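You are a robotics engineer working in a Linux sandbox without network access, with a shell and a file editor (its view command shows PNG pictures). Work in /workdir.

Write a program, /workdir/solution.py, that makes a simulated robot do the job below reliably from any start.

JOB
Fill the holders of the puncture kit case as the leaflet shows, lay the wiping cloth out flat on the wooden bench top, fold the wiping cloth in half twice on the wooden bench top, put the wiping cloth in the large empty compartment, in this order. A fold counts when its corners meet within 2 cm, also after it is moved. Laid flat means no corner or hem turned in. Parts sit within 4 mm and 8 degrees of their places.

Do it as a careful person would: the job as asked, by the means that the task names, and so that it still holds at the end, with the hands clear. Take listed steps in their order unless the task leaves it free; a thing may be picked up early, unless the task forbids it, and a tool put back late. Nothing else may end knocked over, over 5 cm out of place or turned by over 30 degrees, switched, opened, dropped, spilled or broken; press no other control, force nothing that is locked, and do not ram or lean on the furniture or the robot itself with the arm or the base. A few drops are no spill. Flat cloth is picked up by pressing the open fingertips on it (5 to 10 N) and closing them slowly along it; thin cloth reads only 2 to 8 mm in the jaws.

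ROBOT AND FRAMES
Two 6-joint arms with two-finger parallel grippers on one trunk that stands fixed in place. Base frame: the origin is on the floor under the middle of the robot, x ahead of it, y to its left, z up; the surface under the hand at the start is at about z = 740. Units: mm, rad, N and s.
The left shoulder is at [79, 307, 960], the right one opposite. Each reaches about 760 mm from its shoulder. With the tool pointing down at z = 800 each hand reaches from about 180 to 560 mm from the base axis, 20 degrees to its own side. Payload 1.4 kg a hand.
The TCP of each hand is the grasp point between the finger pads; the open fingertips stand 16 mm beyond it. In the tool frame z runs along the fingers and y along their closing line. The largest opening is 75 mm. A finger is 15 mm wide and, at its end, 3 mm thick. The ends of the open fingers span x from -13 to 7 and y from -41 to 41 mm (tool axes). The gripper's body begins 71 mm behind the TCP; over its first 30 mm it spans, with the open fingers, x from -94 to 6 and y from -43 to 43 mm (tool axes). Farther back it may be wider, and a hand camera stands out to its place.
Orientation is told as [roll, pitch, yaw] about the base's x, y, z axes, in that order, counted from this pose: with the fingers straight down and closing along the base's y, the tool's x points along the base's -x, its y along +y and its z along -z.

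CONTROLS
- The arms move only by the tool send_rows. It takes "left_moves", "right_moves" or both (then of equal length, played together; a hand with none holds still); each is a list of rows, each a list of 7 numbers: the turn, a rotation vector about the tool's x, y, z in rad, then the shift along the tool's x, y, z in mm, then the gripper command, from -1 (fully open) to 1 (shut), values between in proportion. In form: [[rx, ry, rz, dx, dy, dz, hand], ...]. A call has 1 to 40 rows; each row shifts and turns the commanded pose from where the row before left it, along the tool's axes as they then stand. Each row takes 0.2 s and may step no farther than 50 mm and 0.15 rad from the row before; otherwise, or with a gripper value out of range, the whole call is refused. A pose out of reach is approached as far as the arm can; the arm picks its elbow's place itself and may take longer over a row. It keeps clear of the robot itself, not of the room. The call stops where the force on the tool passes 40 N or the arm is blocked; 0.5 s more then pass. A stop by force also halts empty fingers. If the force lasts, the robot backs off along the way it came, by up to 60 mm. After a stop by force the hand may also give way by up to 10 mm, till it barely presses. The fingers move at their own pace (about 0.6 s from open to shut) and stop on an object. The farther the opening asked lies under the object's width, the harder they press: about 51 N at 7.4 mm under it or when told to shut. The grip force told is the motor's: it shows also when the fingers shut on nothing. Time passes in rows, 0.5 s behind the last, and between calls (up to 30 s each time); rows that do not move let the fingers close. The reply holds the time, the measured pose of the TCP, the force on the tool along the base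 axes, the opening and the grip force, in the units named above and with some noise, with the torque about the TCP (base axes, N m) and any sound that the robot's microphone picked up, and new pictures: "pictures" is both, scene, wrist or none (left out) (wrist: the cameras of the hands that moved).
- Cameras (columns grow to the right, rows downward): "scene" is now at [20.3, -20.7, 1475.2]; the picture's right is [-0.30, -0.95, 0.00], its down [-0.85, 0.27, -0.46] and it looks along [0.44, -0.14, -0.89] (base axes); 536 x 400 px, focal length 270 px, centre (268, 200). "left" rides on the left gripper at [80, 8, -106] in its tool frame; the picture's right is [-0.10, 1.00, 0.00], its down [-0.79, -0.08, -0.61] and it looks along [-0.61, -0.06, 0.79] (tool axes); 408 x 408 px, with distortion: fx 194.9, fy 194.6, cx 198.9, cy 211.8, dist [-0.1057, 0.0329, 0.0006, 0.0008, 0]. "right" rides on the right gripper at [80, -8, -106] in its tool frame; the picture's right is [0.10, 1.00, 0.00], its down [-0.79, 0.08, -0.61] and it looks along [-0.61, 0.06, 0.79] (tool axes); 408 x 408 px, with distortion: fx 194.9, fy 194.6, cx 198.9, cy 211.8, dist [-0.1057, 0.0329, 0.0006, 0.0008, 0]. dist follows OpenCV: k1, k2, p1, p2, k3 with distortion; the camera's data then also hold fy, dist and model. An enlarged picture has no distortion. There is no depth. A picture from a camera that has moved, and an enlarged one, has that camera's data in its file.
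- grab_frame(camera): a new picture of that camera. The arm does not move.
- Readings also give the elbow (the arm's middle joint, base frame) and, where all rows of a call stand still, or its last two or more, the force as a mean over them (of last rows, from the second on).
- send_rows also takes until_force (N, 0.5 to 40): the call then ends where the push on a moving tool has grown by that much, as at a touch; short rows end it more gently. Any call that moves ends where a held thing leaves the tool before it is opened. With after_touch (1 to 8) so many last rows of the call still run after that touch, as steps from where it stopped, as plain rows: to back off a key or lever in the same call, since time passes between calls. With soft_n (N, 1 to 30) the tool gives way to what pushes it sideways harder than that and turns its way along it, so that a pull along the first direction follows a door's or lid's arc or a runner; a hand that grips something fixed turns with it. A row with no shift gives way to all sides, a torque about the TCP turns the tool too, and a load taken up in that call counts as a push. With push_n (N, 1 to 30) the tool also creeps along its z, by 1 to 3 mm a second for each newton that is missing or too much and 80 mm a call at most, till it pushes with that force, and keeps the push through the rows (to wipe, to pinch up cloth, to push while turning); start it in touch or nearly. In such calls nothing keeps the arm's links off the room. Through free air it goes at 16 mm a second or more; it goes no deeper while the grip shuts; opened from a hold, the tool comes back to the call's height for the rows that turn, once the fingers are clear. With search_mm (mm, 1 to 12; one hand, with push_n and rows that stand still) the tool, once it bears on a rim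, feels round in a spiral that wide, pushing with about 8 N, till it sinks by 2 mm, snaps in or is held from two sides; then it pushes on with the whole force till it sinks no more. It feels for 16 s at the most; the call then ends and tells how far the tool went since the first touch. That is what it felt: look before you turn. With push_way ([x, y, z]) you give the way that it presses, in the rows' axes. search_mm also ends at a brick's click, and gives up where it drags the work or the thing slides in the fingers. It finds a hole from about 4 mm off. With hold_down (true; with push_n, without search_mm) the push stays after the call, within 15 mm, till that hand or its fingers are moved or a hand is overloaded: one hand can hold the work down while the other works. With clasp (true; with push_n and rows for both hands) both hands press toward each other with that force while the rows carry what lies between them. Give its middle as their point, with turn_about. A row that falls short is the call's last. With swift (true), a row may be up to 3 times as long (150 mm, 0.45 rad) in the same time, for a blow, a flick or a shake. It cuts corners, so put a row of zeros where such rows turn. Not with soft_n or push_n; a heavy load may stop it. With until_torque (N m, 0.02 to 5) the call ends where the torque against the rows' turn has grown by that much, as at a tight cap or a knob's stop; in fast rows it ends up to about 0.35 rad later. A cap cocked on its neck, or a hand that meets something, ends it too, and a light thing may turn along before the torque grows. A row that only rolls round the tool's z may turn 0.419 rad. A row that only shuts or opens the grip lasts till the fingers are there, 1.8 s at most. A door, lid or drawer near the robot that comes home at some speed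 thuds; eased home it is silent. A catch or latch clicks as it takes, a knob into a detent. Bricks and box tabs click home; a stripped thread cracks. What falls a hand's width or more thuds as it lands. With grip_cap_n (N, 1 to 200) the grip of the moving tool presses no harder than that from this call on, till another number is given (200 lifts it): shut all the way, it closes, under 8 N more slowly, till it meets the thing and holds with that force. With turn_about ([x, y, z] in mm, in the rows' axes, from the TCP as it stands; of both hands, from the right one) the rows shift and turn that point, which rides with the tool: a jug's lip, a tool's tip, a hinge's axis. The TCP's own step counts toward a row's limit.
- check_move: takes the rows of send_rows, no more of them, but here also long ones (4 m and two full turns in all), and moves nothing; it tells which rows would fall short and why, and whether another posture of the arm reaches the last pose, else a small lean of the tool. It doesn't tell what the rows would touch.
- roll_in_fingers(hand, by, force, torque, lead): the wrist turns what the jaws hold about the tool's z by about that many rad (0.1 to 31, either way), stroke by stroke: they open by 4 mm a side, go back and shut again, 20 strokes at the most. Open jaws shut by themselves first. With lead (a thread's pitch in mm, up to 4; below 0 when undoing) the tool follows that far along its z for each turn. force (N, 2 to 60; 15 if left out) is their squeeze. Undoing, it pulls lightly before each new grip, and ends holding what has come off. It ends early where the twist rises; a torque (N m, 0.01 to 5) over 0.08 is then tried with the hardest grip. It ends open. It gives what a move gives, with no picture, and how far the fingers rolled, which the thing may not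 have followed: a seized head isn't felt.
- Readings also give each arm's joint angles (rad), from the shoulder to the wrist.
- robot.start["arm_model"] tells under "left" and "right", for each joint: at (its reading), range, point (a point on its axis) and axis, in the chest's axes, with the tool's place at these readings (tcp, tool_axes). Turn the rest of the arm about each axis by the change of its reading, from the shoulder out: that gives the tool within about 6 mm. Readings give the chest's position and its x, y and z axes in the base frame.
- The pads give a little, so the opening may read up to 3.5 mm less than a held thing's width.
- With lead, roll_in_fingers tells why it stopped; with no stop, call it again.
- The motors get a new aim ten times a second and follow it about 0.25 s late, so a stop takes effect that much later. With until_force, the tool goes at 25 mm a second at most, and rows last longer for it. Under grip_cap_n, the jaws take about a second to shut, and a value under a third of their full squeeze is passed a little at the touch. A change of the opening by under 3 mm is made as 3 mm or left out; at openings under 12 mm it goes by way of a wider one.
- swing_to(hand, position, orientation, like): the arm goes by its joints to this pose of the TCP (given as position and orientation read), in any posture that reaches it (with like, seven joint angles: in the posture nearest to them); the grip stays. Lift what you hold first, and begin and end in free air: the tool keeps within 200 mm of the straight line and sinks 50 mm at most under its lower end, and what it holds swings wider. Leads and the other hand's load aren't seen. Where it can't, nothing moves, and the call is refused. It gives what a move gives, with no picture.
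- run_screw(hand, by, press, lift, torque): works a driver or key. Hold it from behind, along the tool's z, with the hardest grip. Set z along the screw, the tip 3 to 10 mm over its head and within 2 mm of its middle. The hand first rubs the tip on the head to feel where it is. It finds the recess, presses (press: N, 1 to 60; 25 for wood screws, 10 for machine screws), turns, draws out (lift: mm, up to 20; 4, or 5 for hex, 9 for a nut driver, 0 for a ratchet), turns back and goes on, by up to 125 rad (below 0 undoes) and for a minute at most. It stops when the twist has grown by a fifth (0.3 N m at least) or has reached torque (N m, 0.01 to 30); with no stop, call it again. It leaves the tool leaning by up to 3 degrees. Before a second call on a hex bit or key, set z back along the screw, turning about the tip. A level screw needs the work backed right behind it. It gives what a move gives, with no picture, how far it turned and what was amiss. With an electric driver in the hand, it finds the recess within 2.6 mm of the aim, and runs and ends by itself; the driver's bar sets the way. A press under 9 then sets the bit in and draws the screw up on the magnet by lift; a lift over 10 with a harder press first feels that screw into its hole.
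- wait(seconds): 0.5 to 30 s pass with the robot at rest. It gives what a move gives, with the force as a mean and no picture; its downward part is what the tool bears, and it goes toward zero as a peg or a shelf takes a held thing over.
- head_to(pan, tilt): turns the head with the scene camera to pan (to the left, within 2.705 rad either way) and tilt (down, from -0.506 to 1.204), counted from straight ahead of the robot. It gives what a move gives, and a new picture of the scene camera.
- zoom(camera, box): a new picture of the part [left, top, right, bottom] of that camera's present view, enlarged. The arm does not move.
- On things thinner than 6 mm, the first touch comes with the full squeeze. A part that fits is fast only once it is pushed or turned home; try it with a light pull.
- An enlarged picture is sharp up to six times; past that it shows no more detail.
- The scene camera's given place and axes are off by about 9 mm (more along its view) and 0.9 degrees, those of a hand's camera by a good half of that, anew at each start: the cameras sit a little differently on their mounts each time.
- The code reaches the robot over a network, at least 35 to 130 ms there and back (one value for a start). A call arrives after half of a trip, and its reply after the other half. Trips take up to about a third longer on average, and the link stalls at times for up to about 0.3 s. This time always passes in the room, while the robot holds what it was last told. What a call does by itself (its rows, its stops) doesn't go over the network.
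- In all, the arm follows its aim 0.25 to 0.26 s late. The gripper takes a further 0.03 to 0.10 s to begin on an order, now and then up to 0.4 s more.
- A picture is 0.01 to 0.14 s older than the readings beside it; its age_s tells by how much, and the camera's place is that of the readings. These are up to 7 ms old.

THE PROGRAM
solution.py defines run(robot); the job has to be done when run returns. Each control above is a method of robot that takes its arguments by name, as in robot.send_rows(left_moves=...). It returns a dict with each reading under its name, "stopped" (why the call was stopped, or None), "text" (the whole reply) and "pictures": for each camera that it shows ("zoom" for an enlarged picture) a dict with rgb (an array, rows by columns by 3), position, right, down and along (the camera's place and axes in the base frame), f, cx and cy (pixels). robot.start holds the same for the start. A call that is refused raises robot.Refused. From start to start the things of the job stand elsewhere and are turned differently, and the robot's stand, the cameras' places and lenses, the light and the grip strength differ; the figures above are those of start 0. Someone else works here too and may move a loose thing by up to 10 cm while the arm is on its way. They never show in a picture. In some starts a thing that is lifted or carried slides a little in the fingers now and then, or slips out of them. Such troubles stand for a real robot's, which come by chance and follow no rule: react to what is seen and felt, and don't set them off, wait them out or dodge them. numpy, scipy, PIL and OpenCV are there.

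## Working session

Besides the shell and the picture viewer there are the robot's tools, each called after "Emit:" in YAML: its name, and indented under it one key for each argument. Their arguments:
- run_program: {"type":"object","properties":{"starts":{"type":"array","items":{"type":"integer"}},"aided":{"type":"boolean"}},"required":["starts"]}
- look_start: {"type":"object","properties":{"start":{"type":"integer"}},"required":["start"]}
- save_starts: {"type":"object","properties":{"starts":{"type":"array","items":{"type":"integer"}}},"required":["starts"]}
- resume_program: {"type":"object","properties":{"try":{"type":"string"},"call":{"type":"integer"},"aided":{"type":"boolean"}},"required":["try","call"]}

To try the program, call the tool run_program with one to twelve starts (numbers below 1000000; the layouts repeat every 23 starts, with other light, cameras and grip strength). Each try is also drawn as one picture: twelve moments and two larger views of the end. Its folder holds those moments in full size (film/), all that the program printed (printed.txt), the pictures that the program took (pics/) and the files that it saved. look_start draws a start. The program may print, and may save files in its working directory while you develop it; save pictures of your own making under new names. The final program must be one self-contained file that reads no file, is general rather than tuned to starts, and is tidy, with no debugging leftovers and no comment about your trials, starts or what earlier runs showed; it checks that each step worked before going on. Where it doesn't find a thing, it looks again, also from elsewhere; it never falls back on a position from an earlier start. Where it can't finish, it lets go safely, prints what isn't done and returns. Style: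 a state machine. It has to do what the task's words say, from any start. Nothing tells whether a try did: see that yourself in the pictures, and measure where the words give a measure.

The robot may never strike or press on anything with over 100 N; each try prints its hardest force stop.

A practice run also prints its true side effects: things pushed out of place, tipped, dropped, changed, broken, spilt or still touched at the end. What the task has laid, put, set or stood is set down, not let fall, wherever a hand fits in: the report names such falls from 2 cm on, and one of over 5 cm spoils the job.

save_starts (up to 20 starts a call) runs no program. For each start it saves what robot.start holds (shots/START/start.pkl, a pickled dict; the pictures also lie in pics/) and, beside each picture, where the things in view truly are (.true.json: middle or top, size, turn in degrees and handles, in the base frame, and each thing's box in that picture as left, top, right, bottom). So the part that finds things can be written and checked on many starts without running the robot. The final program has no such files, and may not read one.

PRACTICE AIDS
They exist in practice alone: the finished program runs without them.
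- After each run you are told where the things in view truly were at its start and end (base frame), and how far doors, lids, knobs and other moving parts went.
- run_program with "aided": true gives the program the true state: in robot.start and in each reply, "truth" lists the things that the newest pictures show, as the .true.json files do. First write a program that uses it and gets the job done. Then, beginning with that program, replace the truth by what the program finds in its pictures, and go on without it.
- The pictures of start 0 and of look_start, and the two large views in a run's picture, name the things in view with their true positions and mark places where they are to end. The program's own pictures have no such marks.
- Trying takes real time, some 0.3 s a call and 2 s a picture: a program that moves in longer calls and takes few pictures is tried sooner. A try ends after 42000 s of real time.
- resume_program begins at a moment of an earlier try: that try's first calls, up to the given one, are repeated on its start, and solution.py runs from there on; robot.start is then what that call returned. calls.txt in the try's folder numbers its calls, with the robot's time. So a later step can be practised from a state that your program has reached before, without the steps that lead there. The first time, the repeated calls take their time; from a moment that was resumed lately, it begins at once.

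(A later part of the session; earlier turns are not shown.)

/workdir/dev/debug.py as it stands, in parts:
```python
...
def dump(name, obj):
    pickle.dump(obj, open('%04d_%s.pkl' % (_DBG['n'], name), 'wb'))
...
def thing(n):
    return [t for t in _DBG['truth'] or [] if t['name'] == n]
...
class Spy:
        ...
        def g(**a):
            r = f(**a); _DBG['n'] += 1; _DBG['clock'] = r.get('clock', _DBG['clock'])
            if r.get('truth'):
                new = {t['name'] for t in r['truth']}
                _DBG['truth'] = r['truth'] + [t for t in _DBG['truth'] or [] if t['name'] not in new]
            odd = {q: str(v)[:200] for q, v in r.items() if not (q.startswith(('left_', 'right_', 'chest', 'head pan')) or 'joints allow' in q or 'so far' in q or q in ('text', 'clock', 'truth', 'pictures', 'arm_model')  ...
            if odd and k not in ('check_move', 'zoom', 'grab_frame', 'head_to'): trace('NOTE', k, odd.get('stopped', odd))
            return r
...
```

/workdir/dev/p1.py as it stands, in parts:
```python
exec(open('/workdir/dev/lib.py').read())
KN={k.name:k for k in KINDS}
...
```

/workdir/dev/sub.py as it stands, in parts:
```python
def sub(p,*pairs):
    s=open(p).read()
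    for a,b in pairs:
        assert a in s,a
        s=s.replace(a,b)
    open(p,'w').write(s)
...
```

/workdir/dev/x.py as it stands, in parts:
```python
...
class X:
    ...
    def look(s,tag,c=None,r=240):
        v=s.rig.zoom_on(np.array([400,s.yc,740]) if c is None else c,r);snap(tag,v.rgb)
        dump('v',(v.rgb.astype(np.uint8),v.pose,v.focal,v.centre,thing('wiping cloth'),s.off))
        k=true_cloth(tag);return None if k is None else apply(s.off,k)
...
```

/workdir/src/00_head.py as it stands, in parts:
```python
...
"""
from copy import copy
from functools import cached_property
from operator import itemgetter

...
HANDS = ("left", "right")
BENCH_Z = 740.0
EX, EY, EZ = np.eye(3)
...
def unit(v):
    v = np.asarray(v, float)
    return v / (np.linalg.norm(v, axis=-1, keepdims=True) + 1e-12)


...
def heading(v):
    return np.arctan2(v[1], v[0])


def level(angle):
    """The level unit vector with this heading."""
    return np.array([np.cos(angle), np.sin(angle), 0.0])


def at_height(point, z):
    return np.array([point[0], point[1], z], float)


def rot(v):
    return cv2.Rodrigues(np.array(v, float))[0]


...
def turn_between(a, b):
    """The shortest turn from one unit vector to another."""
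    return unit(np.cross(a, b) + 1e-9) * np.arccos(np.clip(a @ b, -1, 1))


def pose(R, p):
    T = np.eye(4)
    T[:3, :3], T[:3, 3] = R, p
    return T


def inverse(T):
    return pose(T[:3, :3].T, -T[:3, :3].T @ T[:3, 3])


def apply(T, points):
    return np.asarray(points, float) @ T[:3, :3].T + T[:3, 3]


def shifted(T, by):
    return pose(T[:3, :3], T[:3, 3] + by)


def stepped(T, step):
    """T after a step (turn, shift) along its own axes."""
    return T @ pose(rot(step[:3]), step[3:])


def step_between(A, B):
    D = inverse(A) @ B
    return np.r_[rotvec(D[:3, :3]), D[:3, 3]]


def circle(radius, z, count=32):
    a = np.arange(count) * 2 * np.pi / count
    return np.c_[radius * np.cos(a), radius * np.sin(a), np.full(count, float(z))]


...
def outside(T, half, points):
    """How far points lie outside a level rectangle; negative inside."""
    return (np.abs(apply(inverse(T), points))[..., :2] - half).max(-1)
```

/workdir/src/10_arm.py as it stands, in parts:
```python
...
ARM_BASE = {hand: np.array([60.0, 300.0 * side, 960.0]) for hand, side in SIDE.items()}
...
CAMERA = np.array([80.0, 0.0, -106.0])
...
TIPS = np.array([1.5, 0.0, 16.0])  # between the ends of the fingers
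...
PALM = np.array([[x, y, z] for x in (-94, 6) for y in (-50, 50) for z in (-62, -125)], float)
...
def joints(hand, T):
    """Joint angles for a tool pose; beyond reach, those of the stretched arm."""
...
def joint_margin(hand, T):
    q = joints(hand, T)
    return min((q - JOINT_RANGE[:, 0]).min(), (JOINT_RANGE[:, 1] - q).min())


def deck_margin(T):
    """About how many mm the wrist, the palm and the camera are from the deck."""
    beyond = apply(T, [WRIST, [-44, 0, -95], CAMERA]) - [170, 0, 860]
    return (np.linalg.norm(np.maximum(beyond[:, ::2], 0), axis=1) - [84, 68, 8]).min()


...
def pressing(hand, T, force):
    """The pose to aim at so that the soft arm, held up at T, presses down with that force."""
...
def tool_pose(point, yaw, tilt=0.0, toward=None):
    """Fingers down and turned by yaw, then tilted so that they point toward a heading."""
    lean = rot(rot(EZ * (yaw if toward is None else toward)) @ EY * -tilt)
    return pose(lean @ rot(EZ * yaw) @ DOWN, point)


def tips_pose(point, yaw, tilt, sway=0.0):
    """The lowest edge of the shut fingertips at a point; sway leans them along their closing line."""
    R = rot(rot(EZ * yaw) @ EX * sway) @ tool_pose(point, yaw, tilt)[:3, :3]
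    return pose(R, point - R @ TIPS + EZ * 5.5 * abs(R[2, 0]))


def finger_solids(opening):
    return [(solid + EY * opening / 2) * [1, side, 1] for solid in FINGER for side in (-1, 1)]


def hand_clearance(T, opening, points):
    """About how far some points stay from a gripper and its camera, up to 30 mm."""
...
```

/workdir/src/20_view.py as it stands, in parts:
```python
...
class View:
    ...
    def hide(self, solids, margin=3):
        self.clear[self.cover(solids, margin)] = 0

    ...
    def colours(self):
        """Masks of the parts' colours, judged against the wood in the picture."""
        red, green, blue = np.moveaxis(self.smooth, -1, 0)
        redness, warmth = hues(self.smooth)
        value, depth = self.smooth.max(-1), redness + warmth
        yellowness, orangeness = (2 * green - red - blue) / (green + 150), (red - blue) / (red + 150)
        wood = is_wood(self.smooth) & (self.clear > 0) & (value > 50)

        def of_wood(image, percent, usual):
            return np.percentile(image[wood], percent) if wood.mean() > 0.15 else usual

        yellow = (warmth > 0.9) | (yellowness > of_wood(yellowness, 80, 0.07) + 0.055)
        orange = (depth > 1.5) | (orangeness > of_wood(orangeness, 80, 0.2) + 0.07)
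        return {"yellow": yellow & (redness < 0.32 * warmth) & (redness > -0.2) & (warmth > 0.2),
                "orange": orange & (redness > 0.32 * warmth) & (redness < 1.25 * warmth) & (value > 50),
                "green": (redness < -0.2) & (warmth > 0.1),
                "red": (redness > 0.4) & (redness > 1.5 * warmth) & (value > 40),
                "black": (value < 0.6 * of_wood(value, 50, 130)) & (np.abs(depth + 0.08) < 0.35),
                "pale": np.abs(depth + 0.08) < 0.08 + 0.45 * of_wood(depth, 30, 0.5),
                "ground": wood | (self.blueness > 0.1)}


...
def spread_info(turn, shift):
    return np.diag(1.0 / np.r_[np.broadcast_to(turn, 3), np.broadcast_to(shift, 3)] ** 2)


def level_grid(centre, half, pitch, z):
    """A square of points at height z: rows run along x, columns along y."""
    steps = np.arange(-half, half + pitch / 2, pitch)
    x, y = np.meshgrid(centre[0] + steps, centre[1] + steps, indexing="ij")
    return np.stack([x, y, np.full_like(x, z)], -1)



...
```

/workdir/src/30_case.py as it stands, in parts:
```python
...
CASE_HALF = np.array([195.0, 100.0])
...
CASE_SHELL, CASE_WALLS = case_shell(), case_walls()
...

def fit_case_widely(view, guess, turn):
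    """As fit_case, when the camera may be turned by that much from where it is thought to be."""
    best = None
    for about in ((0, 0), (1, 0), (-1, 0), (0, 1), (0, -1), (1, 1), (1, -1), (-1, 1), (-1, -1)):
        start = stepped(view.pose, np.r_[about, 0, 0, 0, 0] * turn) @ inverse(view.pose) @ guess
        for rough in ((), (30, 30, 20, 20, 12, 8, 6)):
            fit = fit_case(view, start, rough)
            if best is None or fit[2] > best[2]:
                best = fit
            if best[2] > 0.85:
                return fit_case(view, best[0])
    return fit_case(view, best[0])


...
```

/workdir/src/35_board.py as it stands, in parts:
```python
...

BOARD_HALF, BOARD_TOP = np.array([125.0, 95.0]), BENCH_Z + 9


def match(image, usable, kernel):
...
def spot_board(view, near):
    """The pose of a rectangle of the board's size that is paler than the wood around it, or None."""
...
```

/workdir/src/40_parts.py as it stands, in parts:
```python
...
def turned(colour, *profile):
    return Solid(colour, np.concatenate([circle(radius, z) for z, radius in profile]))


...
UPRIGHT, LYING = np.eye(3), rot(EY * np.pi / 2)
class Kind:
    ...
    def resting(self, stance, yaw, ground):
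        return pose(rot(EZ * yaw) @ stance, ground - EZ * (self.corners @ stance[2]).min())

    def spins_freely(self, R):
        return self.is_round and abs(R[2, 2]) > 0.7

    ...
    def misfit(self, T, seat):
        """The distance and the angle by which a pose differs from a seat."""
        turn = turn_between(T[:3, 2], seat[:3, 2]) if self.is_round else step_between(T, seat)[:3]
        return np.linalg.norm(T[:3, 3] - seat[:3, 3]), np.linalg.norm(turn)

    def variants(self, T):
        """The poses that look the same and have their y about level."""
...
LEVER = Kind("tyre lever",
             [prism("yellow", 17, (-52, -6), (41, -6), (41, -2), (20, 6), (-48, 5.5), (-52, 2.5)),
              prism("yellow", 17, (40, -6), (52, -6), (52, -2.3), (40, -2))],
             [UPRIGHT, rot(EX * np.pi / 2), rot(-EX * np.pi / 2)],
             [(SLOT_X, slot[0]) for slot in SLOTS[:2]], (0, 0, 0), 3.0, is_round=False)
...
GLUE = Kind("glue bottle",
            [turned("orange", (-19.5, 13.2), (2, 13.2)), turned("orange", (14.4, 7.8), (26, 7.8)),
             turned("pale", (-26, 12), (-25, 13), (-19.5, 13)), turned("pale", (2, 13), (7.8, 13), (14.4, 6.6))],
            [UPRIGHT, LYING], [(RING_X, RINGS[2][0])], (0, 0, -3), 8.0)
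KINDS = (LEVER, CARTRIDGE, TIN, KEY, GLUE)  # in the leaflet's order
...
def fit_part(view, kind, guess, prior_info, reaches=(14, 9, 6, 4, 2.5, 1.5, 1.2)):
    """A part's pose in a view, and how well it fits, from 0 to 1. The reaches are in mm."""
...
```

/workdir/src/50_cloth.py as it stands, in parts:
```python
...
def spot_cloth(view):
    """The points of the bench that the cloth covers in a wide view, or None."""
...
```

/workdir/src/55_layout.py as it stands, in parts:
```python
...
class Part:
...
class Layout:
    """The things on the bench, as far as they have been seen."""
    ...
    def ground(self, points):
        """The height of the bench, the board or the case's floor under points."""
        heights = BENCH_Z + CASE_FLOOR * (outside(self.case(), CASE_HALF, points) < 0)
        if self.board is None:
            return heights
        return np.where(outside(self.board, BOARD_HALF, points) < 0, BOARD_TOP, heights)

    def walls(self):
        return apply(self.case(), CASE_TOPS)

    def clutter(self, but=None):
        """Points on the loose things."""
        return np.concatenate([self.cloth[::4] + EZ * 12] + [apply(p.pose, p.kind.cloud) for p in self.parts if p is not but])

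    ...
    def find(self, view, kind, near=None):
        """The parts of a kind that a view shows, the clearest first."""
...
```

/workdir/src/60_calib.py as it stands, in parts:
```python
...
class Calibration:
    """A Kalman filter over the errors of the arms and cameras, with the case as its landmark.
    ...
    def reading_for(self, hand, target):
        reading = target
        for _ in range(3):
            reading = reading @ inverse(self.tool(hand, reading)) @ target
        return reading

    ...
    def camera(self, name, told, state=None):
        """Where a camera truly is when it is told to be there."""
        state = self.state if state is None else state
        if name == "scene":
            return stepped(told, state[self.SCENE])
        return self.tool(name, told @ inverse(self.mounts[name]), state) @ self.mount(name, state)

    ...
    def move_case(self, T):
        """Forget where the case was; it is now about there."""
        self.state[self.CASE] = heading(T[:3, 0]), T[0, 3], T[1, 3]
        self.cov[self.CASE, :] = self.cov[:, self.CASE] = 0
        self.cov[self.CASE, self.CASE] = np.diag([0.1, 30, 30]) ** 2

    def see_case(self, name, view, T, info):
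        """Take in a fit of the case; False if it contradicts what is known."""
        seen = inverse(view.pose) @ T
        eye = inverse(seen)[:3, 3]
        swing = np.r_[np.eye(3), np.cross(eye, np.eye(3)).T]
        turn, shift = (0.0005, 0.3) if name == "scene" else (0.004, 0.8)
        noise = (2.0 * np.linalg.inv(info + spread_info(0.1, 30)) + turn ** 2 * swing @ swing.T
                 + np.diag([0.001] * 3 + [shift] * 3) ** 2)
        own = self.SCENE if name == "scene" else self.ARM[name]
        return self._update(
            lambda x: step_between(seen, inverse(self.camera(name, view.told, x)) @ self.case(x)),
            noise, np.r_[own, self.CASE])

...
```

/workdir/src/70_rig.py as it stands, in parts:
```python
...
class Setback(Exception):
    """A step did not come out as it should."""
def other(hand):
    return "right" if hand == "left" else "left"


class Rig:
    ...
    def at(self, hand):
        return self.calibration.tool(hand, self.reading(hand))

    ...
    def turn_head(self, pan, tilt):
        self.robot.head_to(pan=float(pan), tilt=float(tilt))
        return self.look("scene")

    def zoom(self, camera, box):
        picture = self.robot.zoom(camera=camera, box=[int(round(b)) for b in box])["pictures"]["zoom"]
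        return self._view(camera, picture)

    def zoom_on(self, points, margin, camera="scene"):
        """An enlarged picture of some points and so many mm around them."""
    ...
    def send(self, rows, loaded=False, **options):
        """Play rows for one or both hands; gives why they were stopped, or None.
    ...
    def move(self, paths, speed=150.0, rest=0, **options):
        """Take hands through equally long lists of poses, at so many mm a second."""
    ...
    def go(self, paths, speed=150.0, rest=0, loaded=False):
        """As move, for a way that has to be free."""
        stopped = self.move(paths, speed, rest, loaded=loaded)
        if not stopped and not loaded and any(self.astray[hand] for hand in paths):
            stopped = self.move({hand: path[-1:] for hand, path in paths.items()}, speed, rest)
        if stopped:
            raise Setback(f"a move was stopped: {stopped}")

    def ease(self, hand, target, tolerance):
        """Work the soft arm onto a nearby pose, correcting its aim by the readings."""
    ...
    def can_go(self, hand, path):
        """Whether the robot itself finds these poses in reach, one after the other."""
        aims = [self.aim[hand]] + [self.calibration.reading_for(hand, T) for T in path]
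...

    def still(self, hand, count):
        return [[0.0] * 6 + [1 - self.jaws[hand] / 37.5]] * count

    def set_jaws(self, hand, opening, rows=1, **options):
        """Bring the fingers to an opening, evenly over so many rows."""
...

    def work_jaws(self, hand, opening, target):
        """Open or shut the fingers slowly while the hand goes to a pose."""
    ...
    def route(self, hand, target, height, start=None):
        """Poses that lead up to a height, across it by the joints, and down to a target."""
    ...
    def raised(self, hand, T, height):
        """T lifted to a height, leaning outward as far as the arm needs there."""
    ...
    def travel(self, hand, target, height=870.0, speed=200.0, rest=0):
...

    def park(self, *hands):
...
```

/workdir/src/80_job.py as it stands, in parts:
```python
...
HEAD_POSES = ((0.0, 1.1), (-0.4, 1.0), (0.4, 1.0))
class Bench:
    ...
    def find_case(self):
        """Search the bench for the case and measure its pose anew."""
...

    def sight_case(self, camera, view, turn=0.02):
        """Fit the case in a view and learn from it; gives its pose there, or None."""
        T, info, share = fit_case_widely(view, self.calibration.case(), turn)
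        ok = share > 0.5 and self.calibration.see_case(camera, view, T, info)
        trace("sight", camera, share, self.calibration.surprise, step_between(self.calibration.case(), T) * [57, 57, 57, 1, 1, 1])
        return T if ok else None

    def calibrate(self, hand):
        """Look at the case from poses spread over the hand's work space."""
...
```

View /workdir/tmp/m.png

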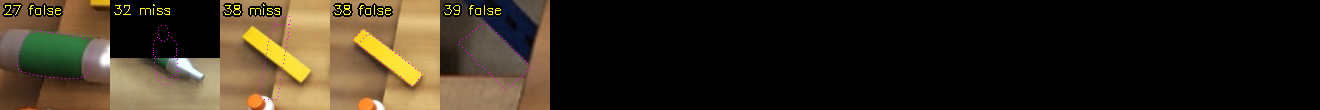

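```bash
cd /workdir && cat > src/82_planner.py <<'E'


Grasp = namedtuple("Grasp", "cost hand tool hold")  # hold: the part's pose in the tool's frame
NO_GRASP = Grasp(np.inf, None, None, None)


class Planner:
    """Chooses how to grip a part, and whether it has to be set down and gripped anew on its way."""
    TILTS = np.arange(-0.9, 0.95, 0.1)

    def __init__(self, rig, layout, part, seat):
        self.rig, self.layout, self.part, self.kind, self.seat = rig, layout, part, part.kind, seat
        self.clutter, self.walls = layout.clutter(part), layout.walls()

    def strain(self, hand, T):
        """What speaks against a pose of a hand around the part; infinite if it cannot be taken."""
        if joint_margin(hand, T) < -0.05 or deck_margin(T) < -30:
            return np.inf
        opening = self.kind.width + 6
        outer = np.r_[apply(T, np.concatenate(finger_solids(opening))), apply(T, PALM) - EZ * 4,
                      apply(T, [CAMERA - EZ * 12]) - EZ * 28]
        room = hand_clearance(T, opening, self.clutter)
        if min((outer[:, 2] - self.layout.ground(outer)).min(), hand_clearance(T, opening, self.walls), room + 2) < 0.3:
            return np.inf
        reading = self.rig.calibration.reading_for(hand, T)
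        margin = min(joint_margin(hand, shifted(reading, EZ * z)) for z in (0, 35))
        if margin < 0.06 or deck_margin(reading) < -20:
            return np.inf
        return (3 * (T[2, 0] + 0.15) ** 2 + 6 * T[2, 1] ** 2 + 4 * max(0.25 - margin, 0)
                + (max(7 - room, 0) / 4) ** 2 + max(12 - deck_margin(reading), 0) / 15
                + 0.05 * joints(hand, T)[5] ** 2 + np.linalg.norm(T[:3, 3] - ARM_BASE[hand]) / 1000)

    def grasps(self, T):
        """For each hand and each way of holding a part at a pose, the best grasp."""
        best = {}
        for variant in self.kind.variants(T):
            point = apply(variant, self.kind.grip) - EZ * self.kind.sink
            for closing in variant[:3, 1] * np.array([[1]] if self.kind.is_round else [[1], [-1]]):
                sway = np.clip(np.arcsin(closing[2]), -0.3, 0.3)
                if abs(closing[2]) > 0.9:
                    closing, sway = np.cross(variant[:3, 0], closing), 0.0
                for tilt, hand in product(self.TILTS, HANDS):
                    tool = tips_pose(point, heading(closing) - np.pi / 2, tilt, sway)
                    tips = apply(tool, np.concatenate(finger_solids(self.kind.width + 10)))
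                    tool[2, 3] += np.clip((self.layout.ground(tips) + 1.5 - tips[:, 2]).max(), 0, 6)
                    hold = inverse(tool) @ variant
                    key = hand, tuple(np.round(hold[:3, ::2].ravel(), 2))
                    best[key] = min(best.get(key, NO_GRASP), Grasp(self.strain(hand, tool), hand, tool, hold), key=by_first)
        return sorted((grasp for grasp in best.values() if np.isfinite(grasp.cost)), key=by_first)

    def placing(self, grasp, T, slack=0.0):
        """The best way to bring a part that is held so to a pose, or to lean off it by some slack."""
        options = []
        for variant in self.kind.variants(T):
            tool = variant @ inverse(grasp.hold)
            sway = turn_between(tool[:3, 1], level(heading(tool[:3, 1])))
            sway = unit(sway) * min(np.linalg.norm(sway), 0.05 + 2 * slack + (0.2 + 2.5 * slack) * (self.kind is LEVER))
            lean = turn_between(tool[:3, 2], -EZ)
            lean = unit(lean) * np.clip(np.linalg.norm(lean) - 0.6, 0, slack * (self.kind is GLUE))
            tool = turned_about(tool, sway + lean, T[:3, 3])
            tool[2, 3] += apply(T, self.kind.corners)[:, 2].min() - apply(tool @ grasp.hold, self.kind.corners)[:, 2].min()
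            options.append(grasp._replace(cost=self.strain(grasp.hand, tool), tool=tool))
        return min(options, key=by_first)

    def seating(self, grasp):
        placing = self.placing(grasp, self.seat)
        return placing if placing.tool[2, 2] < -0.74 else NO_GRASP

    def rests(self):
        """Poses in which the part could be set down, the handiest first."""
        kind, layout = self.kind, self.layout
        others = cKDTree(np.r_[self.clutter, self.walls][:, :2])
        spots = level_grid(layout.board[:3, 3] + [60, -170, 0], 270, 27.0, 0).reshape(-1, 3)
        spots = spots[(spots[:, 0] > 280) & (spots[:, 0] < 500)]
        room = np.minimum(others.query(spots[:, :2])[0], 80)
        between = (self.part.place + self.seat[:3, 3]) / 2
        order = np.argsort(np.linalg.norm(spots[:, :2] - [360, between[1]], axis=1) - 3 * room)
        for spot in spots[order]:
            for yaw in np.radians([0] if kind.spins_freely(kind.stances[0]) else np.arange(0, 360, 30)):
                T = kind.resting(kind.stances[0], yaw, at_height(spot, layout.ground(spot)))
                foot = (apply(T, kind.cloud)[:, None] + circle(9, 0, 6)).reshape(-1, 3)
                if np.ptp(layout.ground(foot)) == 0 and others.query(foot[:, :2])[0].min() > 4 and not layout.on_pegs(foot):
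                    yield T

    def detours(self, grasps):
        """Ways by a resting place: their cost, the first grasp and its placing there."""
        finals, ways = self.grasps(self.seat)[:12:2], []
        for count, rest in enumerate(self.rests()):
            onward = min((final.cost + self.placing(final, rest).cost for final in finals), default=np.inf)
            for grasp in grasps if np.isfinite(onward) else ():
                placing = self.placing(grasp, rest, 0.14)
                if np.isfinite(placing.cost):
                    ways.append((2.5 + grasp.cost + placing.cost + onward, grasp, placing))
            if count > (3 if self.kind.spins_freely(rest) else 30) * (1 if ways else 8):
                break
        return sorted(ways, key=by_first)

    def first_grasps(self):
        """Grasps of the part where it lies that lead to its holder, the best first."""
        T = self.part.pose
        lean = self.kind.lean(T)
        if np.linalg.norm(lean) < 0.06:
            T = turned_about(T, lean, T[:3, 3])
        grasps = self.grasps(T)
        ways = [(grasp.cost + 1.5 * self.seating(grasp).cost, grasp) for grasp in grasps]
        if min((cost for cost, _ in ways), default=np.inf) > 5:
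            ways += [way[:2] for way in self.detours(grasps)]
        best = {id(grasp): grasp._replace(cost=cost) for cost, grasp in sorted(ways, key=by_first, reverse=True)}
        return sorted((grasp for grasp in best.values() if np.isfinite(grasp.cost)), key=by_first)
E
cat > src/83_filler.py <<'E'


class Filler:
    """Finds the parts and seats them in their holders."""
    SQUEEZE, PRESS = 25.0, 6.0

    def __init__(self, rig, bench):
        self.rig, self.bench, self.layout = rig, bench, Layout(rig.calibration)
        self.seated = set()  # of (kind, number of the holder)
        self.holder = self.part = self.grasp = None

    # Looking

    def survey(self):
        """Measure the case, the parts, the board and the cloth with the scene camera."""
        rig, layout = self.rig, self.layout
        rig.park(*HANDS)
        self.bench.check_case()
        covered = spot_cloth(rig.turn_head(*HEAD_POSES[0]))
        layout.cloth = np.zeros((0, 3)) if covered is None else covered
        case = layout.case()[:3, 3]
        views = [rig.zoom_on([370, case[1] + aside, BENCH_Z], 215) for aside in (330, 20)]
        layout.parts = self._parts_in(views)
        loose = [part.place for part in layout.parts if outside(layout.case(), CASE_HALF, part.place) > 0]
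        near = np.mean(loose or [[320, case[1] + 280, 0]], 0) if layout.board is None else layout.board[:3, 3]
        board = spot_board(views[0], near)
        if board is not None:
            moved = layout.board is None or np.linalg.norm(board[:3, 3] - near) > 6
            layout.board = board
            if moved:
                layout.parts = self._parts_in(views)
        if layout.board is None:
            raise Setback("the parts board was not found")
        self.seated = {holder for holder in self.seated if self._part_in(holder)}
        trace("survey", [(p.kind.name[-3:], int(p.place[0]), int(p.place[1]), round(p.score, 2)) for p in layout.parts], board is None)

    def _parts_in(self, views, known=()):
        parts = []
        for kind in KINDS:
            own = [part for part in known if part.kind is kind]
            for part in sorted((p for view in views for p in self.layout.find(view, kind)), key=lambda p: -p.score):
                if all(np.linalg.norm(part.place - p.place) > 16 for p in own + parts):
                    own.append(part)
            parts += own[:len(kind.seats)]
        return parts

    def _part_in(self, holder):
        seat = self.layout.seat(*holder)[:3, 3]
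        return next((p for p in self.layout.parts if p.kind is holder[0] and np.linalg.norm(p.place - seat) < 16), None)

    def _other_views(self):
        """Views of what the deck hides from the scene camera, and of the rest of the bench."""
        rig, y = self.rig, self.layout.board[1, 3]
        for aside in (70, -70, 210, -210):
            hand = "left" if y + aside > -30 else "right"
            rig.park(other(hand))
            rig.jaws[hand] = 75.0
            rig.travel(hand, tool_pose([275, y + aside, 850], 0.0, -0.35), rest=1)
            yield rig.look(hand)
        rig.park(*HANDS)
        for pan, tilt in HEAD_POSES:
            wide = rig.turn_head(pan, tilt)
            for corner in product((0, 0.275, 0.55), (0.1, 0.35)):
                yield rig.zoom("scene", np.r_[corner, np.add(corner, 0.45)] * np.tile(wide.size, 2))

    def choose(self):
        """Take on the next empty holder and a part for it; False if all are filled."""
        empty = [(kind, k) for kind in KINDS for k in range(len(kind.seats)) if (kind, k) not in self.seated]
        if not empty:
            return False
        kind, views = empty[0][0], self._other_views()
        for looks, view in enumerate(chain([None], views)):
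            if view is not None:
                self.layout.parts = self._parts_in([view], self.layout.parts)
            placed = [self._part_in(holder) for holder in self.seated]
            free = [part for part in self.layout.parts if part.kind is kind and part not in placed]
            if free and (looks >= 2 or self.seated or len(self.layout.parts) == len(empty)):
                pairs = product([holder for holder in empty if holder[0] is kind], free)
                self.holder, self.part = min(pairs, key=lambda pair: self._awkwardness(*pair))
                return True
        raise Setback(f"no {kind.name} was found")

    def _awkwardness(self, holder, part):
        if self._part_in(holder):
            return -1 if self._part_in(holder) is part else 9
        return part.kind.misfit(part.pose, self.layout.seat(*holder))[1]

    def _planner(self):
        return Planner(self.rig, self.layout, self.part, self.layout.seat(*self.holder))

    def _look_at_part(self, hand, T):
        """Measure the part anew from about this pose of a hand."""
        rig, part = self.rig, self.part
        T = shifted(T, EX * max(195 - apply(T, CAMERA)[0], 25 - deck_margin(T), 0))
        while hand_clearance(T, 75.0, self.layout.clutter()) < 10:
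            T = rig.raised(hand, T, T[2, 3] + 5)
        rig.park(other(hand))
        rig.jaws[hand] = 75.0
        rig.travel(hand, T, 835.0, rest=1)
        view = rig.zoom_on(apply(part.pose, part.kind.corners), 28, hand)
        found = self.layout.find(view, part.kind, part.place)
        trace_fit("look", view, part.kind, found[0].pose if found else part.pose)
        if not found:
            raise Setback(f"the {part.kind.name} is not where it was seen")
        nearest = min(found, key=lambda p: np.linalg.norm(p.place - part.place))
        trace("look", part.kind.name, nearest.score, nearest.place - part.place, part.kind.misfit(nearest.pose, part.pose)[1], np.linalg.norm(part.kind.lean(nearest.pose)))
        part.pose = nearest.pose

    def _look_from_aside(self):
        """A lever shows only from the side which end is its tip."""
        options = []
        for hand, turn, tilt in product(HANDS, np.radians(np.r_[50:131:20, -130:-49:20]), (0.3, 0.45, 0.6)):
            T = tool_pose(self.part.place, heading(self.part.pose[:3, 0]) + turn, tilt) @ pose(UPRIGHT, [-12, 0, -65])
            options.append((abs(np.cos(turn)) + tilt + 10 * max(0.25 - self.rig.margin(hand, T, 10), 0), hand, T))
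        self._look_at_part(*min(options, key=by_first)[1:])

    # Picking

    def pick(self):
        """Grip the chosen part, lift it and see how it is held."""
        rig, part, grasp = self.rig, self.part, None
        if part.kind is LEVER:
            self._look_from_aside()
        for _ in range(4):
            before, grasp = grasp, self._best_grasp(grasp)
            if before and before.hand == grasp.hand and self._change(before, grasp) < 1:
                break
            self._look_at_part(grasp.hand, shifted(grasp.tool, EZ * 35))
        hand, tool, width = grasp.hand, grasp.tool, np.ptp(apply(grasp.hold, part.kind.corners)[:, 1])
        trace("GRASP", part.kind.name, hand, grasp.cost, "yaw", heading(-tool[:3, 0]), "tilt", -tool[2, 0], "sway", tool[2, 1])
        rig.jaws[hand] = width + np.clip(hand_clearance(tool, width, self.layout.clutter(part)), 7, 14)
        rig.go({hand: [pose(tool[:3, :3], at_height(tool[:3, 3], rig.at(hand)[2, 3])), shifted(tool, EZ * 25)]}, 80, rest=1)
        rig.ease(hand, shifted(tool, EZ * 15), 2.0)
        rig.ease(hand, shifted(tool, EZ * 3), 2.0)
        rig.ease(hand, tool, 1.0)
        rig.set_jaws(hand, 0.0, loaded=True, grip_cap_n=self.SQUEEZE)
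        hold = inverse(rig.at(hand)) @ tool @ grasp.hold
        hold[1, 3] = 0
        self.grasp = grasp._replace(hold=hold)
        trace("gripped", rig.width(hand), width, rig.at(hand)[:3, 3] - tool[:3, 3])
        if abs(rig.width(hand) - width) > 7:
            raise Setback(f"the {part.kind.name} was not gripped")
        rig.go({hand: [shifted(tool, EZ * 25)]}, 70)

    @staticmethod
    def _change(before, grasp):
        return np.linalg.norm(step_between(before.tool, grasp.tool) / ([0.45] * 3 + [20] * 3))

    def _best_grasp(self, before):
        """The best grasp that the robot can take, with a liking for the one chosen before."""
        grasps = self._planner().first_grasps()
        if before:
            grasps.sort(key=lambda g: g.cost + 0.5 * min(self._change(before, g) + 2 * (g.hand != before.hand), 2))
        for grasp in grasps[:15]:
            way = [shifted(grasp.tool, by) for by in ([40, 0, 35], EZ * 35, EZ * 18, -EX * 3)]
            if deck_margin(grasp.tool) > 35 or self.rig.can_go(grasp.hand, way):
                return grasp
        raise Setback(f"there is no way to grip the {self.part.kind.name}")

    def holds(self):
        return self.grasp is not None and self.rig.width(self.grasp.hand) > 6

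    def _see_hold(self, margin=20):
        """Measure how the part sits in the fingers; gives the view."""
        rig, kind, (_, hand, _, hold) = self.rig, self.part.kind, self.grasp
        if not self.holds():
            raise Setback(f"the {kind.name} slipped from the fingers")
        tool = rig.at(hand)
        view = rig.zoom_on(apply(tool @ hold, kind.corners), margin, hand)
        to_part = np.kron(np.eye(2), hold[:3, :3].T)
        info = to_part @ spread_info([0.05, 0.06, 0.03], [4, 0.5, 2.5]) @ to_part.T
        fits = []
        for turn, along, out in product((0, -0.35, 0.35), (0, -9, 9), (0, 7)):
            guess = tool @ shifted(turned_about(hold, EY * turn, TIPS), [along, 0, out])
            fits.append(fit_part(view, kind, guess, info, (7, 5, 3, 2, 1.2, 1)))
            if fits[0][1] > 0.62:
                break
        T, score = max(fits, key=itemgetter(1))
        trace("hold", score, len(fits), (inverse(tool) @ T)[:3, 3] - hold[:3, 3], kind.misfit(T, tool @ hold)[1] * 57, rig.width(hand))
        trace_fit("hold", view, kind, T)
        if score < 0.4:
            raise Setback(f"the {kind.name} cannot be made out in the fingers")
        self.grasp = self.grasp._replace(hold=inverse(tool) @ T)
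        return view

    # Placing

    def _carry(self, target):
        """Bring the part to a pose of the hand, no higher than what lies on the way demands."""
        rig, (_, hand, _, hold) = self.rig, self.grasp
        things = np.r_[self.layout.clutter(self.part), self.layout.walls()]
        tree, load, start = cKDTree(things), apply(hold, self.part.kind.cloud), rig.at(hand)
        for height in np.arange(BENCH_Z + 50, BENCH_Z + 140, 10):
            ends = [rig.raised(hand, T, height) for T in (start, target)]
            clear = [shifted(T, EX * max(25 - deck_margin(T), 0)) for T in ends]
            path = [ends[0], clear[0]] + rig.route(hand, clear[1], 0.0, clear[0]) + [ends[1]]
            passed = [stepped(a, step_between(a, b) * share) for a, b in zip(path, path[1:]) for share in np.arange(8) / 7]
            if all(min(hand_clearance(T, rig.width(hand), things), tree.query(apply(T, load))[0].min()) > 12 for T in passed):
                break
        rig.go({hand: path + [target]}, 120, rest=1)

    def place(self):
        """Seat the held part, or else set it down where it can be gripped better."""
        self._see_hold()
        planner = self._planner()
        seating = planner.seating(self.grasp)
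        ways = planner.detours([self.grasp._replace(cost=0)]) if seating.cost > 3 else []
        trace("PLACE", seating.cost, ways and ways[0][0])
        if ways and ways[0][0] < 1.5 * seating.cost:
            self._carry(shifted(ways[0][2].tool, EZ * 25))
            self._set_down(ways[0][2].tool)
        elif np.isfinite(seating.cost):
            self._carry(shifted(seating.tool, EZ * 30))
            self._seat(seating.tool)
        else:
            raise Setback(f"the {self.part.kind.name} cannot be placed as it is held")

    def _set_down(self, tool):
        hand = self.grasp.hand
        self.rig.move({hand: [shifted(tool, EZ * 5), pressing(hand, tool, 2.0)]}, 40, loaded=True)
        self._release(12.0)

    def _release(self, play):
        rig, hand = self.rig, self.grasp.hand
        here = rig.at(hand)
        rig.move({hand: [here]}, 40, loaded=True)
        rig.work_jaws(hand, max(rig.width(hand), self.part.kind.width) + play, here)
        self.grasp = None
        rig.move({hand: [shifted(here, EZ * 35)]}, 70, rest=1)

    def put_back(self):
        """Set down whatever part is held, where it was taken."""
        if self.holds():
            if np.linalg.norm(self.rig.at(self.grasp.hand)[:2, 3] - self.grasp.tool[:2, 3]) > 10:
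                self._carry(shifted(self.grasp.tool, EZ * 25))
            self._set_down(self.grasp.tool)
        self.grasp = None

    def _see_case(self, view, guess):
        """The case's pose in a close view, with the parts in front of it left out."""
        parts = [p for p in self.layout.parts if p is not self.part and outside(guess, CASE_HALF, p.place) < 0]
        view = copy(view)
        view.clear = view.clear.copy()
        view.hide([apply(p.pose, p.kind.corners) for p in parts + [self.part]], 2)
        T, _, share = fit_case_widely(view, guess, 0.015, 0.6)
        trace("case", share, step_between(guess, T) * [57, 57, 57, 1, 1, 1], level=2)
        trace_case(view, T)
        return T if share > 0.3 else guess

    def _aim(self, case):
        """The case's pose as the hand's camera shows it, and the pose of the hand that seats the part."""
        view, (kind, number) = self._see_hold(45), self.holder
        tool = self.rig.at(self.grasp.hand)
        T = self.part.pose = tool @ self.grasp.hold
        case = self._see_case(view, case)
        seat = case @ kind.seats[number]
        axis = 2 if kind.is_round else 0
        return case, shifted(turned_about(tool, turn_between(T[:3, axis], seat[:3, axis]), T[:3, 3]), seat[:3, 3] - T[:3, 3])

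    def _seat(self, target):
        rig, hand, (kind, number) = self.rig, self.grasp.hand, self.holder
        known = self.layout.case()
        case = self.bench.sight_case(hand, rig.look(hand))
        if case is None:
            raise Setback("the case is not where it was seen")
        target = case @ inverse(known) @ target
        for attempt in range(4):
            rig.ease(hand, shifted(target, EZ * 14), 1.5)
            case, target = self._aim(case)
            rig.ease(hand, shifted(target, EZ * 10), 0.8)
            rig.ease(hand, shifted(target, EZ * 7.5), 0.5)
            trace("over", rig.at(hand)[:3, 3] - target[:3, 3])
            rig.move({hand: [target, pressing(hand, target, self.PRESS)]}, 20, rest=1, loaded=True)
            trace("SEAT", kind.name, attempt, rig.at(hand)[:3, 3] - target[:3, 3])
            if rig.at(hand)[2, 3] - target[2, 3] > 2.2:
                rig.send({hand: rig.still(hand, 3)}, push_n=8, search_mm=4, push_way=[float(x) for x in -rig.at(hand)[2, :3]])
                trace("SEARCHED", rig.at(hand)[:3, 3] - target[:3, 3])
            if rig.at(hand)[2, 3] - target[2, 3] < 2.2:
                break
        self._release(6.0)
        rig.calibration.unsettle_case()
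        rig.set_jaws(hand, 75.0)
        self.part.pose = case @ kind.seats[number]
        view = rig.zoom_on(apply(self.part.pose, kind.corners), 45, hand)
        seat = self._see_case(view, case) @ kind.seats[number]
        T, score = fit_part(view, kind, seat, spread_info(0.08, 3), (7, 5, 3, 2, 1.2, 1))
        distance, angle = kind.misfit(T, seat)
        trace("CHECK", kind.name, score, case[:3, :3].T @ (T[:3, 3] - seat[:3, 3]), angle * 57, true_part(kind, number))
        trace_fit("check", view, kind, T)
        if score < 0.4 or distance > 3.2 or angle > 0.11:
            raise Setback(f"the {kind.name} does not sit in its holder")
        self.seated.add(self.holder)
E
python3 - <<'E'
import sys;sys.path.insert(0,'/workdir/dev')
from sub import *
sub('/workdir/src/00_head.py',('from copy import copy\n','from collections import namedtuple\nfrom copy import copy\n'),('from operator','from itertools import chain, product\nfrom operator'),
('def stepped(T, step):','''def turned_about(T, turn, point):
    return pose(rot(turn), point) @ shifted(T, -point)


def stepped(T, step):'''))
s=open('/workdir/src/40_parts.py').read().replace('turned(','lathed(');open('/workdir/src/40_parts.py','w').write(s)
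sub('/workdir/src/20_view.py',('& (np.abs(depth + 0.08) < 0.35),','& (np.abs(depth + 0.08) < 0.35) & (redness > -0.25),'))
sub('/workdir/src/30_case.py',('def fit_case_widely(view, guess, turn):','def fit_case_widely(view, guess, turn, enough=0.85):'),('best[2] > 0.85','best[2] > enough'))
sub('/workdir/src/60_calib.py',('    def see_case(','''    def unsettle_case(self):
        """The case has been touched and may have moved a little."""
        self.cov[self.CASE, self.CASE] += np.diag([0.01, 1.5, 1.5]) ** 2

    def see_case('''))
sub('/workdir/src/80_job.py',('    def sight_case(','''    def check_case(self):
        """Make sure that the case is where it was, or find it."""
        if self.sight_case("scene", self.rig.zoom_on(apply(self.calibration.case(), CASE_SHELL), 25), 0.005) is None:
            self.find_case()

    def sight_case('''))
sub('/workdir/src/55_layout.py',('    def walls(self):','''    def on_pegs(self, points):
        """Whether any point is on the pegs between which the board holds cartridges."""
        return cKDTree(apply(self.board, BOARD_PEGS)[:, :2]).query(points[:, :2])[0].min() < 5

    def walls(self):'''))
sub('/workdir/src/35_board.py',('BENCH_Z + 9\n','BENCH_Z + 9\nBOARD_PEGS = np.array([[x, y + side, 0] for x in (28, 66) for y in (22, -68) for side in (-12, 12)], float)\n'))
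E
cat >> dev/debug.py <<'E'
def trace_fit(tag,v,kind,T):
    dump(tag,(v.rgb.astype(np.uint8),v.pose,v.focal,v.centre,v.clear>0,kind.name,T))
def trace_case(v,T):
    dump('case',(v.rgb.astype(np.uint8),v.pose,v.focal,v.centre,v.clear>0,T))
def true_part(kind,k):
    c=thing('puncture kit case')
    if not c: return ''
    C=pose(rot(EZ*np.radians(c[0]['yaw']+90)),[*c[0]['centre'][:2],740])
    return min([(np.round(apply(inverse(C),t['centre'])-kind.seats[k][:3,3],0).astype(int).tolist(),t['tilt'],int(t['yaw']-c[0]['yaw'])) for t in thing(kind.name)],key=lambda a:np.linalg.norm(a[0]),default='')
E
cat > dev/e9.py <<'E'
def main(robot):
    x=X(robot);rig,b,cal=x.rig,x.b,x.cal
    rig.park(*HANDS);b.find_case()
    b.sight_case('scene',rig.zoom_on(apply(cal.case(),[-90,0,0]),110))
    for h in HANDS: b.calibrate(h);rig.park(h)
    f=Filler(rig,b);bad=0
    for k in range(13):
        try:
            f.survey()
            if not f.choose(): trace('DONE');break
            f.pick();f.place()
        except Setback as e:
            trace('SETBACK',e);f.put_back();bad+=1
            if 'does not sit' in str(e): f.seated.add(f.holder)
            elif bad>4: break
E
dev/build.sh dev/x.py dev/e9.py
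cat > dev/p3.py <<'E'
exec(open('/workdir/dev/p1.py').read())
trace=lambda *a,**k:0
for s in map(int,sys.argv[1:]):
    S=survey(s);cal=Calibration({});cal.move_case(S['case']);lay=Layout(cal);t=S['get']('puncture parts board')[0]
    lay.board=S['off']@pose(rot(EZ*np.radians(t['yaw']+90)),t['centre']);lay.cloth=spot_cloth(S['scene'])
    rig=type('R',(),dict(calibration=cal))
    for v,t in S['parts']:
        k=KN[t['name']];st=LYING if t['tilt']==90 else k.stances[0]
        lay.parts.append(Part(k,S['off']@pose(rot(EZ*np.radians(t['yaw']+90+180*(t['tilt']>100)))@st,t['centre'])))
    o=[];t0=time.time()
    for i,p in enumerate(lay.parts):
        seat=lay.seat(p.kind,i%2 if i<4 else 0);P=Planner(rig,lay,p,seat);G=P.first_grasps()
        o.append('%s%.1f/%.1f%s'%(G[0].hand[0],G[0].cost,-G[0].tool[2,0],'' if P.seating(G[0]).cost<4 else 'D') if G else 'NONE%d'%len(P.grasps(p.pose)));p.pose=seat
    print(s-23,*o,'%.0fs'%(time.time()-t0))
E
python3 dev/p3.py $(seq 23 45)
```

```text
0 r2.6/-0.2 r1.1/0.2 r1.1/0.2 r1.0/0.2 r0.9/0.1 r0.9/0.1 r1.0/0.1 3s
1 l4.4/0.2D l4.3/0.1D l1.9/-0.1 l1.6/-0.0 r2.2/-0.1 r2.1/-0.1 l1.5/-0.0 3s
2 l1.1/0.1 l1.1/0.1 l1.3/-0.0 r1.2/-0.0 l1.9/-0.2 l1.9/-0.2 r1.9/-0.2 2s
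3 l1.0/0.2 l1.1/0.2 l1.0/0.1 l1.1/0.2 l0.8/0.2 l0.9/0.2 l1.0/0.2 3s
4 l1.0/0.2 l1.0/0.2 l1.6/-0.1 l1.1/0.2 l0.8/0.1 l0.8/0.2 l0.9/0.2 2s
5 l1.2/0.2 r1.2/0.2 r2.0/0.4 r1.1/0.2 r1.0/0.2 r1.0/0.2 r1.9/0.3 4s
6 l1.5/0.3 r1.4/0.3 r1.9/0.4 r1.3/0.3 r1.1/0.2 r1.0/0.2 r1.4/0.3 4s
7 l1.2/0.2 l1.2/0.2 l1.3/0.2 r1.2/0.2 l1.0/0.1 l1.1/0.1 l1.1/0.2 3s
8 l3.4/-0.2 l1.2/0.1 l1.2/0.1 l1.5/0.3 l0.9/0.1 l1.0/0.1 l1.1/0.1 3s
9 r1.1/0.1 r1.0/0.2 l4.4/0.1D r4.3/0.1D r1.2/-0.1 r1.0/0.1 l8.9/0.7D 6s
10 l4.4/0.1D r2.4/-0.1 r2.1/-0.0 r3.2/-0.2 r1.9/-0.1 r1.4/-0.0 r2.4/-0.2 3s
11 l1.1/0.2 l1.2/0.2 l1.2/0.2 l1.3/0.2 l0.9/0.2 l1.0/0.2 l1.0/0.2 3s
12 l1.3/0.2 r1.2/0.2 r1.6/0.4 r1.2/0.2 r1.0/0.2 r1.0/0.2 r6.9/0.7D 5s
13 l3.6/-0.2 l1.5/0.2 l2.7/0.6 r2.1/0.5 r1.1/0.2 l1.2/0.2 l1.6/0.4 3s
14 l1.3/0.2 l1.6/0.3 l4.5/-0.3 r2.1/0.5 l1.1/0.2 l1.2/0.2 l1.8/0.4 3s
15 l4.4/0.1D l1.5/0.3 l1.7/0.4 r1.9/0.4 l1.1/0.2 l1.1/0.2 l1.1/0.2 4s
16 l1.2/0.2 l1.3/0.2 l1.3/0.2 l2.0/0.4 l1.0/0.2 l1.0/0.1 l1.1/0.2 3s
17 l1.2/0.1 r1.2/0.1 l1.3/0.2 r1.1/0.2 r1.2/-0.0 r1.2/-0.0 r1.4/-0.0 4s
18 r4.9/0.4D r4.5/0.1D r4.5/0.1D r4.4/0.1D r1.4/0.3 r1.5/0.3 l7.1/-0.4D 6s
19 l1.2/0.2 l1.3/0.2 l1.5/0.3 r1.1/0.2 r1.0/0.2 r1.0/0.1 l1.2/0.2 4s
20 l1.5/-0.0 r1.1/-0.0 r1.0/0.1 r1.5/-0.0 r2.4/-0.3 r1.8/-0.1 r1.4/-0.1 2s
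21 l2.6/0.2 r1.1/0.1 r1.2/0.1 r1.0/0.1 r2.5/-0.3 r1.8/-0.2 r1.8/-0.1 2s
22 l1.1/0.2 l1.1/0.2 l1.1/0.2 l1.2/0.2 l0.8/0.2 l0.9/0.1 l1.0/0.2 3s
```

Emit:
run_program:
  starts: [7,9,21]
  aided: true

```text
start 7: the program ran to its end; ended at 479 s after 354 calls; force stops 0; side effects: none; picture: runs/028_start7/film.png
truly, at the start (base frame, mm): puncture kit case middle [450.0, -86.0, 751.0], turned -94.0 degrees; tyre lever middle [369.0, 239.0, 755.0], turned -90.0 degrees; tyre lever middle [370.0, 149.0, 755.0], turned -90.0 degrees; gas cartridge middle [370.0, 193.0, 760.0], turned -90.0 degrees; gas cartridge middle [370.0, 103.0, 760.0], turned -90.0 degrees; patch tin middle [240.0, 110.0, 760.0], turned -90.0 degrees; spoke key middle [240.0, 180.0, 757.0], turned -90.0 degrees; glue bottle middle [265.0, 233.0, 775.0], turned 167.0 degrees; wiping cloth middle [622.0, 235.0, 752.0], its own corners [[654.0, 244.0, 743.0], [671.0, 186.0, 741.0], [503.0, 199.0, 743.0], [598.0, 364.0, 742.0]], 33% lying open; wooden bench top top [590.0, -250.0, 740.0], turned -90.0 degrees; large empty compartment top [546.0, -92.0, 744.0], turned -94.0 degrees; puncture parts board middle [310.0, 171.0, 746.0], turned -90.0 degrees
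truly, at the end (base frame, mm): puncture kit case middle [450.0, -86.0, 751.0], turned -94.0 degrees; tyre lever middle [389.0, -11.0, 750.0], turned -94.0 degrees; tyre lever middle [384.0, -59.0, 750.0], turned -94.0 degrees; gas cartridge middle [383.0, -151.0, 757.0], turned -97.0 degrees; gas cartridge middle [381.0, -105.0, 755.0], turned -94.0 degrees; patch tin middle [233.0, 109.0, 760.0], turned -90.0 degrees; spoke key middle [240.0, 180.0, 757.0], turned -90.0 degrees; glue bottle middle [265.0, 233.0, 775.0], turned 167.0 degrees; wiping cloth middle [622.0, 235.0, 752.0], its own corners [[654.0, 244.0, 743.0], [671.0, 186.0, 741.0], [503.0, 199.0, 743.0], [598.0, 364.0, 742.0]], 33% lying open; wooden bench top top [590.0, -250.0, 740.0], turned -90.0 degrees; large empty compartment top [546.0, -92.0, 744.0], turned -94.0 degrees; puncture parts board middle [310.0, 171.0, 746.0], turned -90.0 degrees

start 9: the program ran to its end; ended at 185 s after 114 calls; force stops 0; side effects: none; picture: runs/028_start9/film.png
truly, at the start (base frame, mm): puncture kit case middle [404.0, -262.0, 751.0], turned -75.0 degrees; tyre lever middle [338.0, 110.0, 755.0], turned -113.0 degrees; tyre lever middle [380.0, 3.0, 755.0], turned -90.0 degrees; gas cartridge middle [520.0, 53.0, 751.0], turned -37.0 degrees; gas cartridge middle [355.0, -43.0, 760.0], turned 90.0 degrees; patch tin middle [266.0, -28.0, 760.0], turned -91.0 degrees; spoke key middle [451.0, -41.0, 755.0], turned -16.0 degrees; glue bottle middle [238.0, 167.0, 753.0], turned 0.0 degrees; wiping cloth middle [643.0, 116.0, 757.0], its own corners [[665.0, 154.0, 741.0], [726.0, 106.0, 741.0], [583.0, 24.0, 742.0], [556.0, 221.0, 741.0]], 31% lying open; wooden bench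 top top [590.0, -400.0, 740.0], turned -90.0 degrees; large empty compartment top [497.0, -237.0, 744.0], turned -75.0 degrees; puncture parts board middle [320.0, 25.0, 746.0], turned -90.0 degrees
truly, at the end (base frame, mm): puncture kit case middle [403.0, -262.0, 751.0], turned -75.0 degrees; tyre lever middle [338.0, 110.0, 755.0], turned -113.0 degrees; tyre lever middle [321.0, -212.0, 750.0], turned -74.0 degrees; gas cartridge middle [520.0, 53.0, 751.0], turned -37.0 degrees; gas cartridge middle [355.0, -43.0, 760.0], turned 90.0 degrees; patch tin middle [266.0, -28.0, 760.0], turned -91.0 degrees; spoke key middle [451.0, -41.0, 755.0], turned -16.0 degrees; glue bottle middle [238.0, 167.0, 753.0], turned 0.0 degrees; wiping cloth middle [643.0, 116.0, 757.0], its own corners [[665.0, 154.0, 741.0], [726.0, 106.0, 741.0], [583.0, 24.0, 742.0], [556.0, 221.0, 741.0]], 31% lying open; wooden bench top top [590.0, -400.0, 740.0], turned -90.0 degrees; large empty compartment top [496.0, -237.0, 744.0], turned -75.0 degrees; puncture parts board middle [320.0, 25.0, 746.0], turned -90.0 degrees

start 21: the program ran to its end; ended at 148 s after 88 calls; force stops 0; side effects: none; picture: runs/028_start21/film.png
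truly, at the start (base frame, mm): puncture kit case middle [356.0, -215.0, 751.0], turned -87.0 degrees; tyre lever middle [309.0, 179.0, 754.0], turned 17.0 degrees; tyre lever middle [309.0, 54.0, 755.0], turned -95.0 degrees; gas cartridge middle [313.0, 97.0, 760.0], turned -95.0 degrees; gas cartridge middle [338.0, 3.0, 760.0], turned -101.0 degrees; patch tin middle [177.0, 26.0, 760.0], turned -95.0 degrees; spoke key middle [198.0, 103.0, 757.0], turned 41.0 degrees; glue bottle middle [225.0, 152.0, 775.0], turned -173.0 degrees; wiping cloth middle [576.0, 206.0, 759.0], its own corners [[622.0, 229.0, 741.0], [639.0, 157.0, 741.0], [488.0, 156.0, 744.0], [541.0, 276.0, 692.0]], 26% lying open; wooden bench top top [540.0, -350.0, 740.0], turned -90.0 degrees; large empty compartment top [452.0, -210.0, 744.0], turned -87.0 degrees; puncture parts board middle [251.0, 80.0, 746.0], turned -95.0 degrees
truly, at the end (base frame, mm): puncture kit case middle [356.0, -215.0, 751.0], turned -87.0 degrees; tyre lever middle [309.0, 179.0, 754.0], turned 17.0 degrees; tyre lever middle [309.0, 54.0, 755.0], turned -95.0 degrees; gas cartridge middle [313.0, 97.0, 760.0], turned -95.0 degrees; gas cartridge middle [338.0, 3.0, 760.0], turned -101.0 degrees; patch tin middle [177.0, 26.0, 760.0], turned -95.0 degrees; spoke key middle [198.0, 103.0, 757.0], turned 41.0 degrees; glue bottle middle [225.0, 152.0, 775.0], turned -173.0 degrees; wiping cloth middle [576.0, 206.0, 759.0], its own corners [[622.0, 229.0, 741.0], [639.0, 157.0, 741.0], [488.0, 156.0, 744.0], [541.0, 276.0, 692.0]], 26% lying open; wooden bench top top [540.0, -350.0, 740.0], turned -90.0 degrees; large empty compartment top [452.0, -210.0, 744.0], turned -87.0 degrees; puncture parts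 board middle [251.0, 80.0, 746.0], turned -95.0 degrees
```

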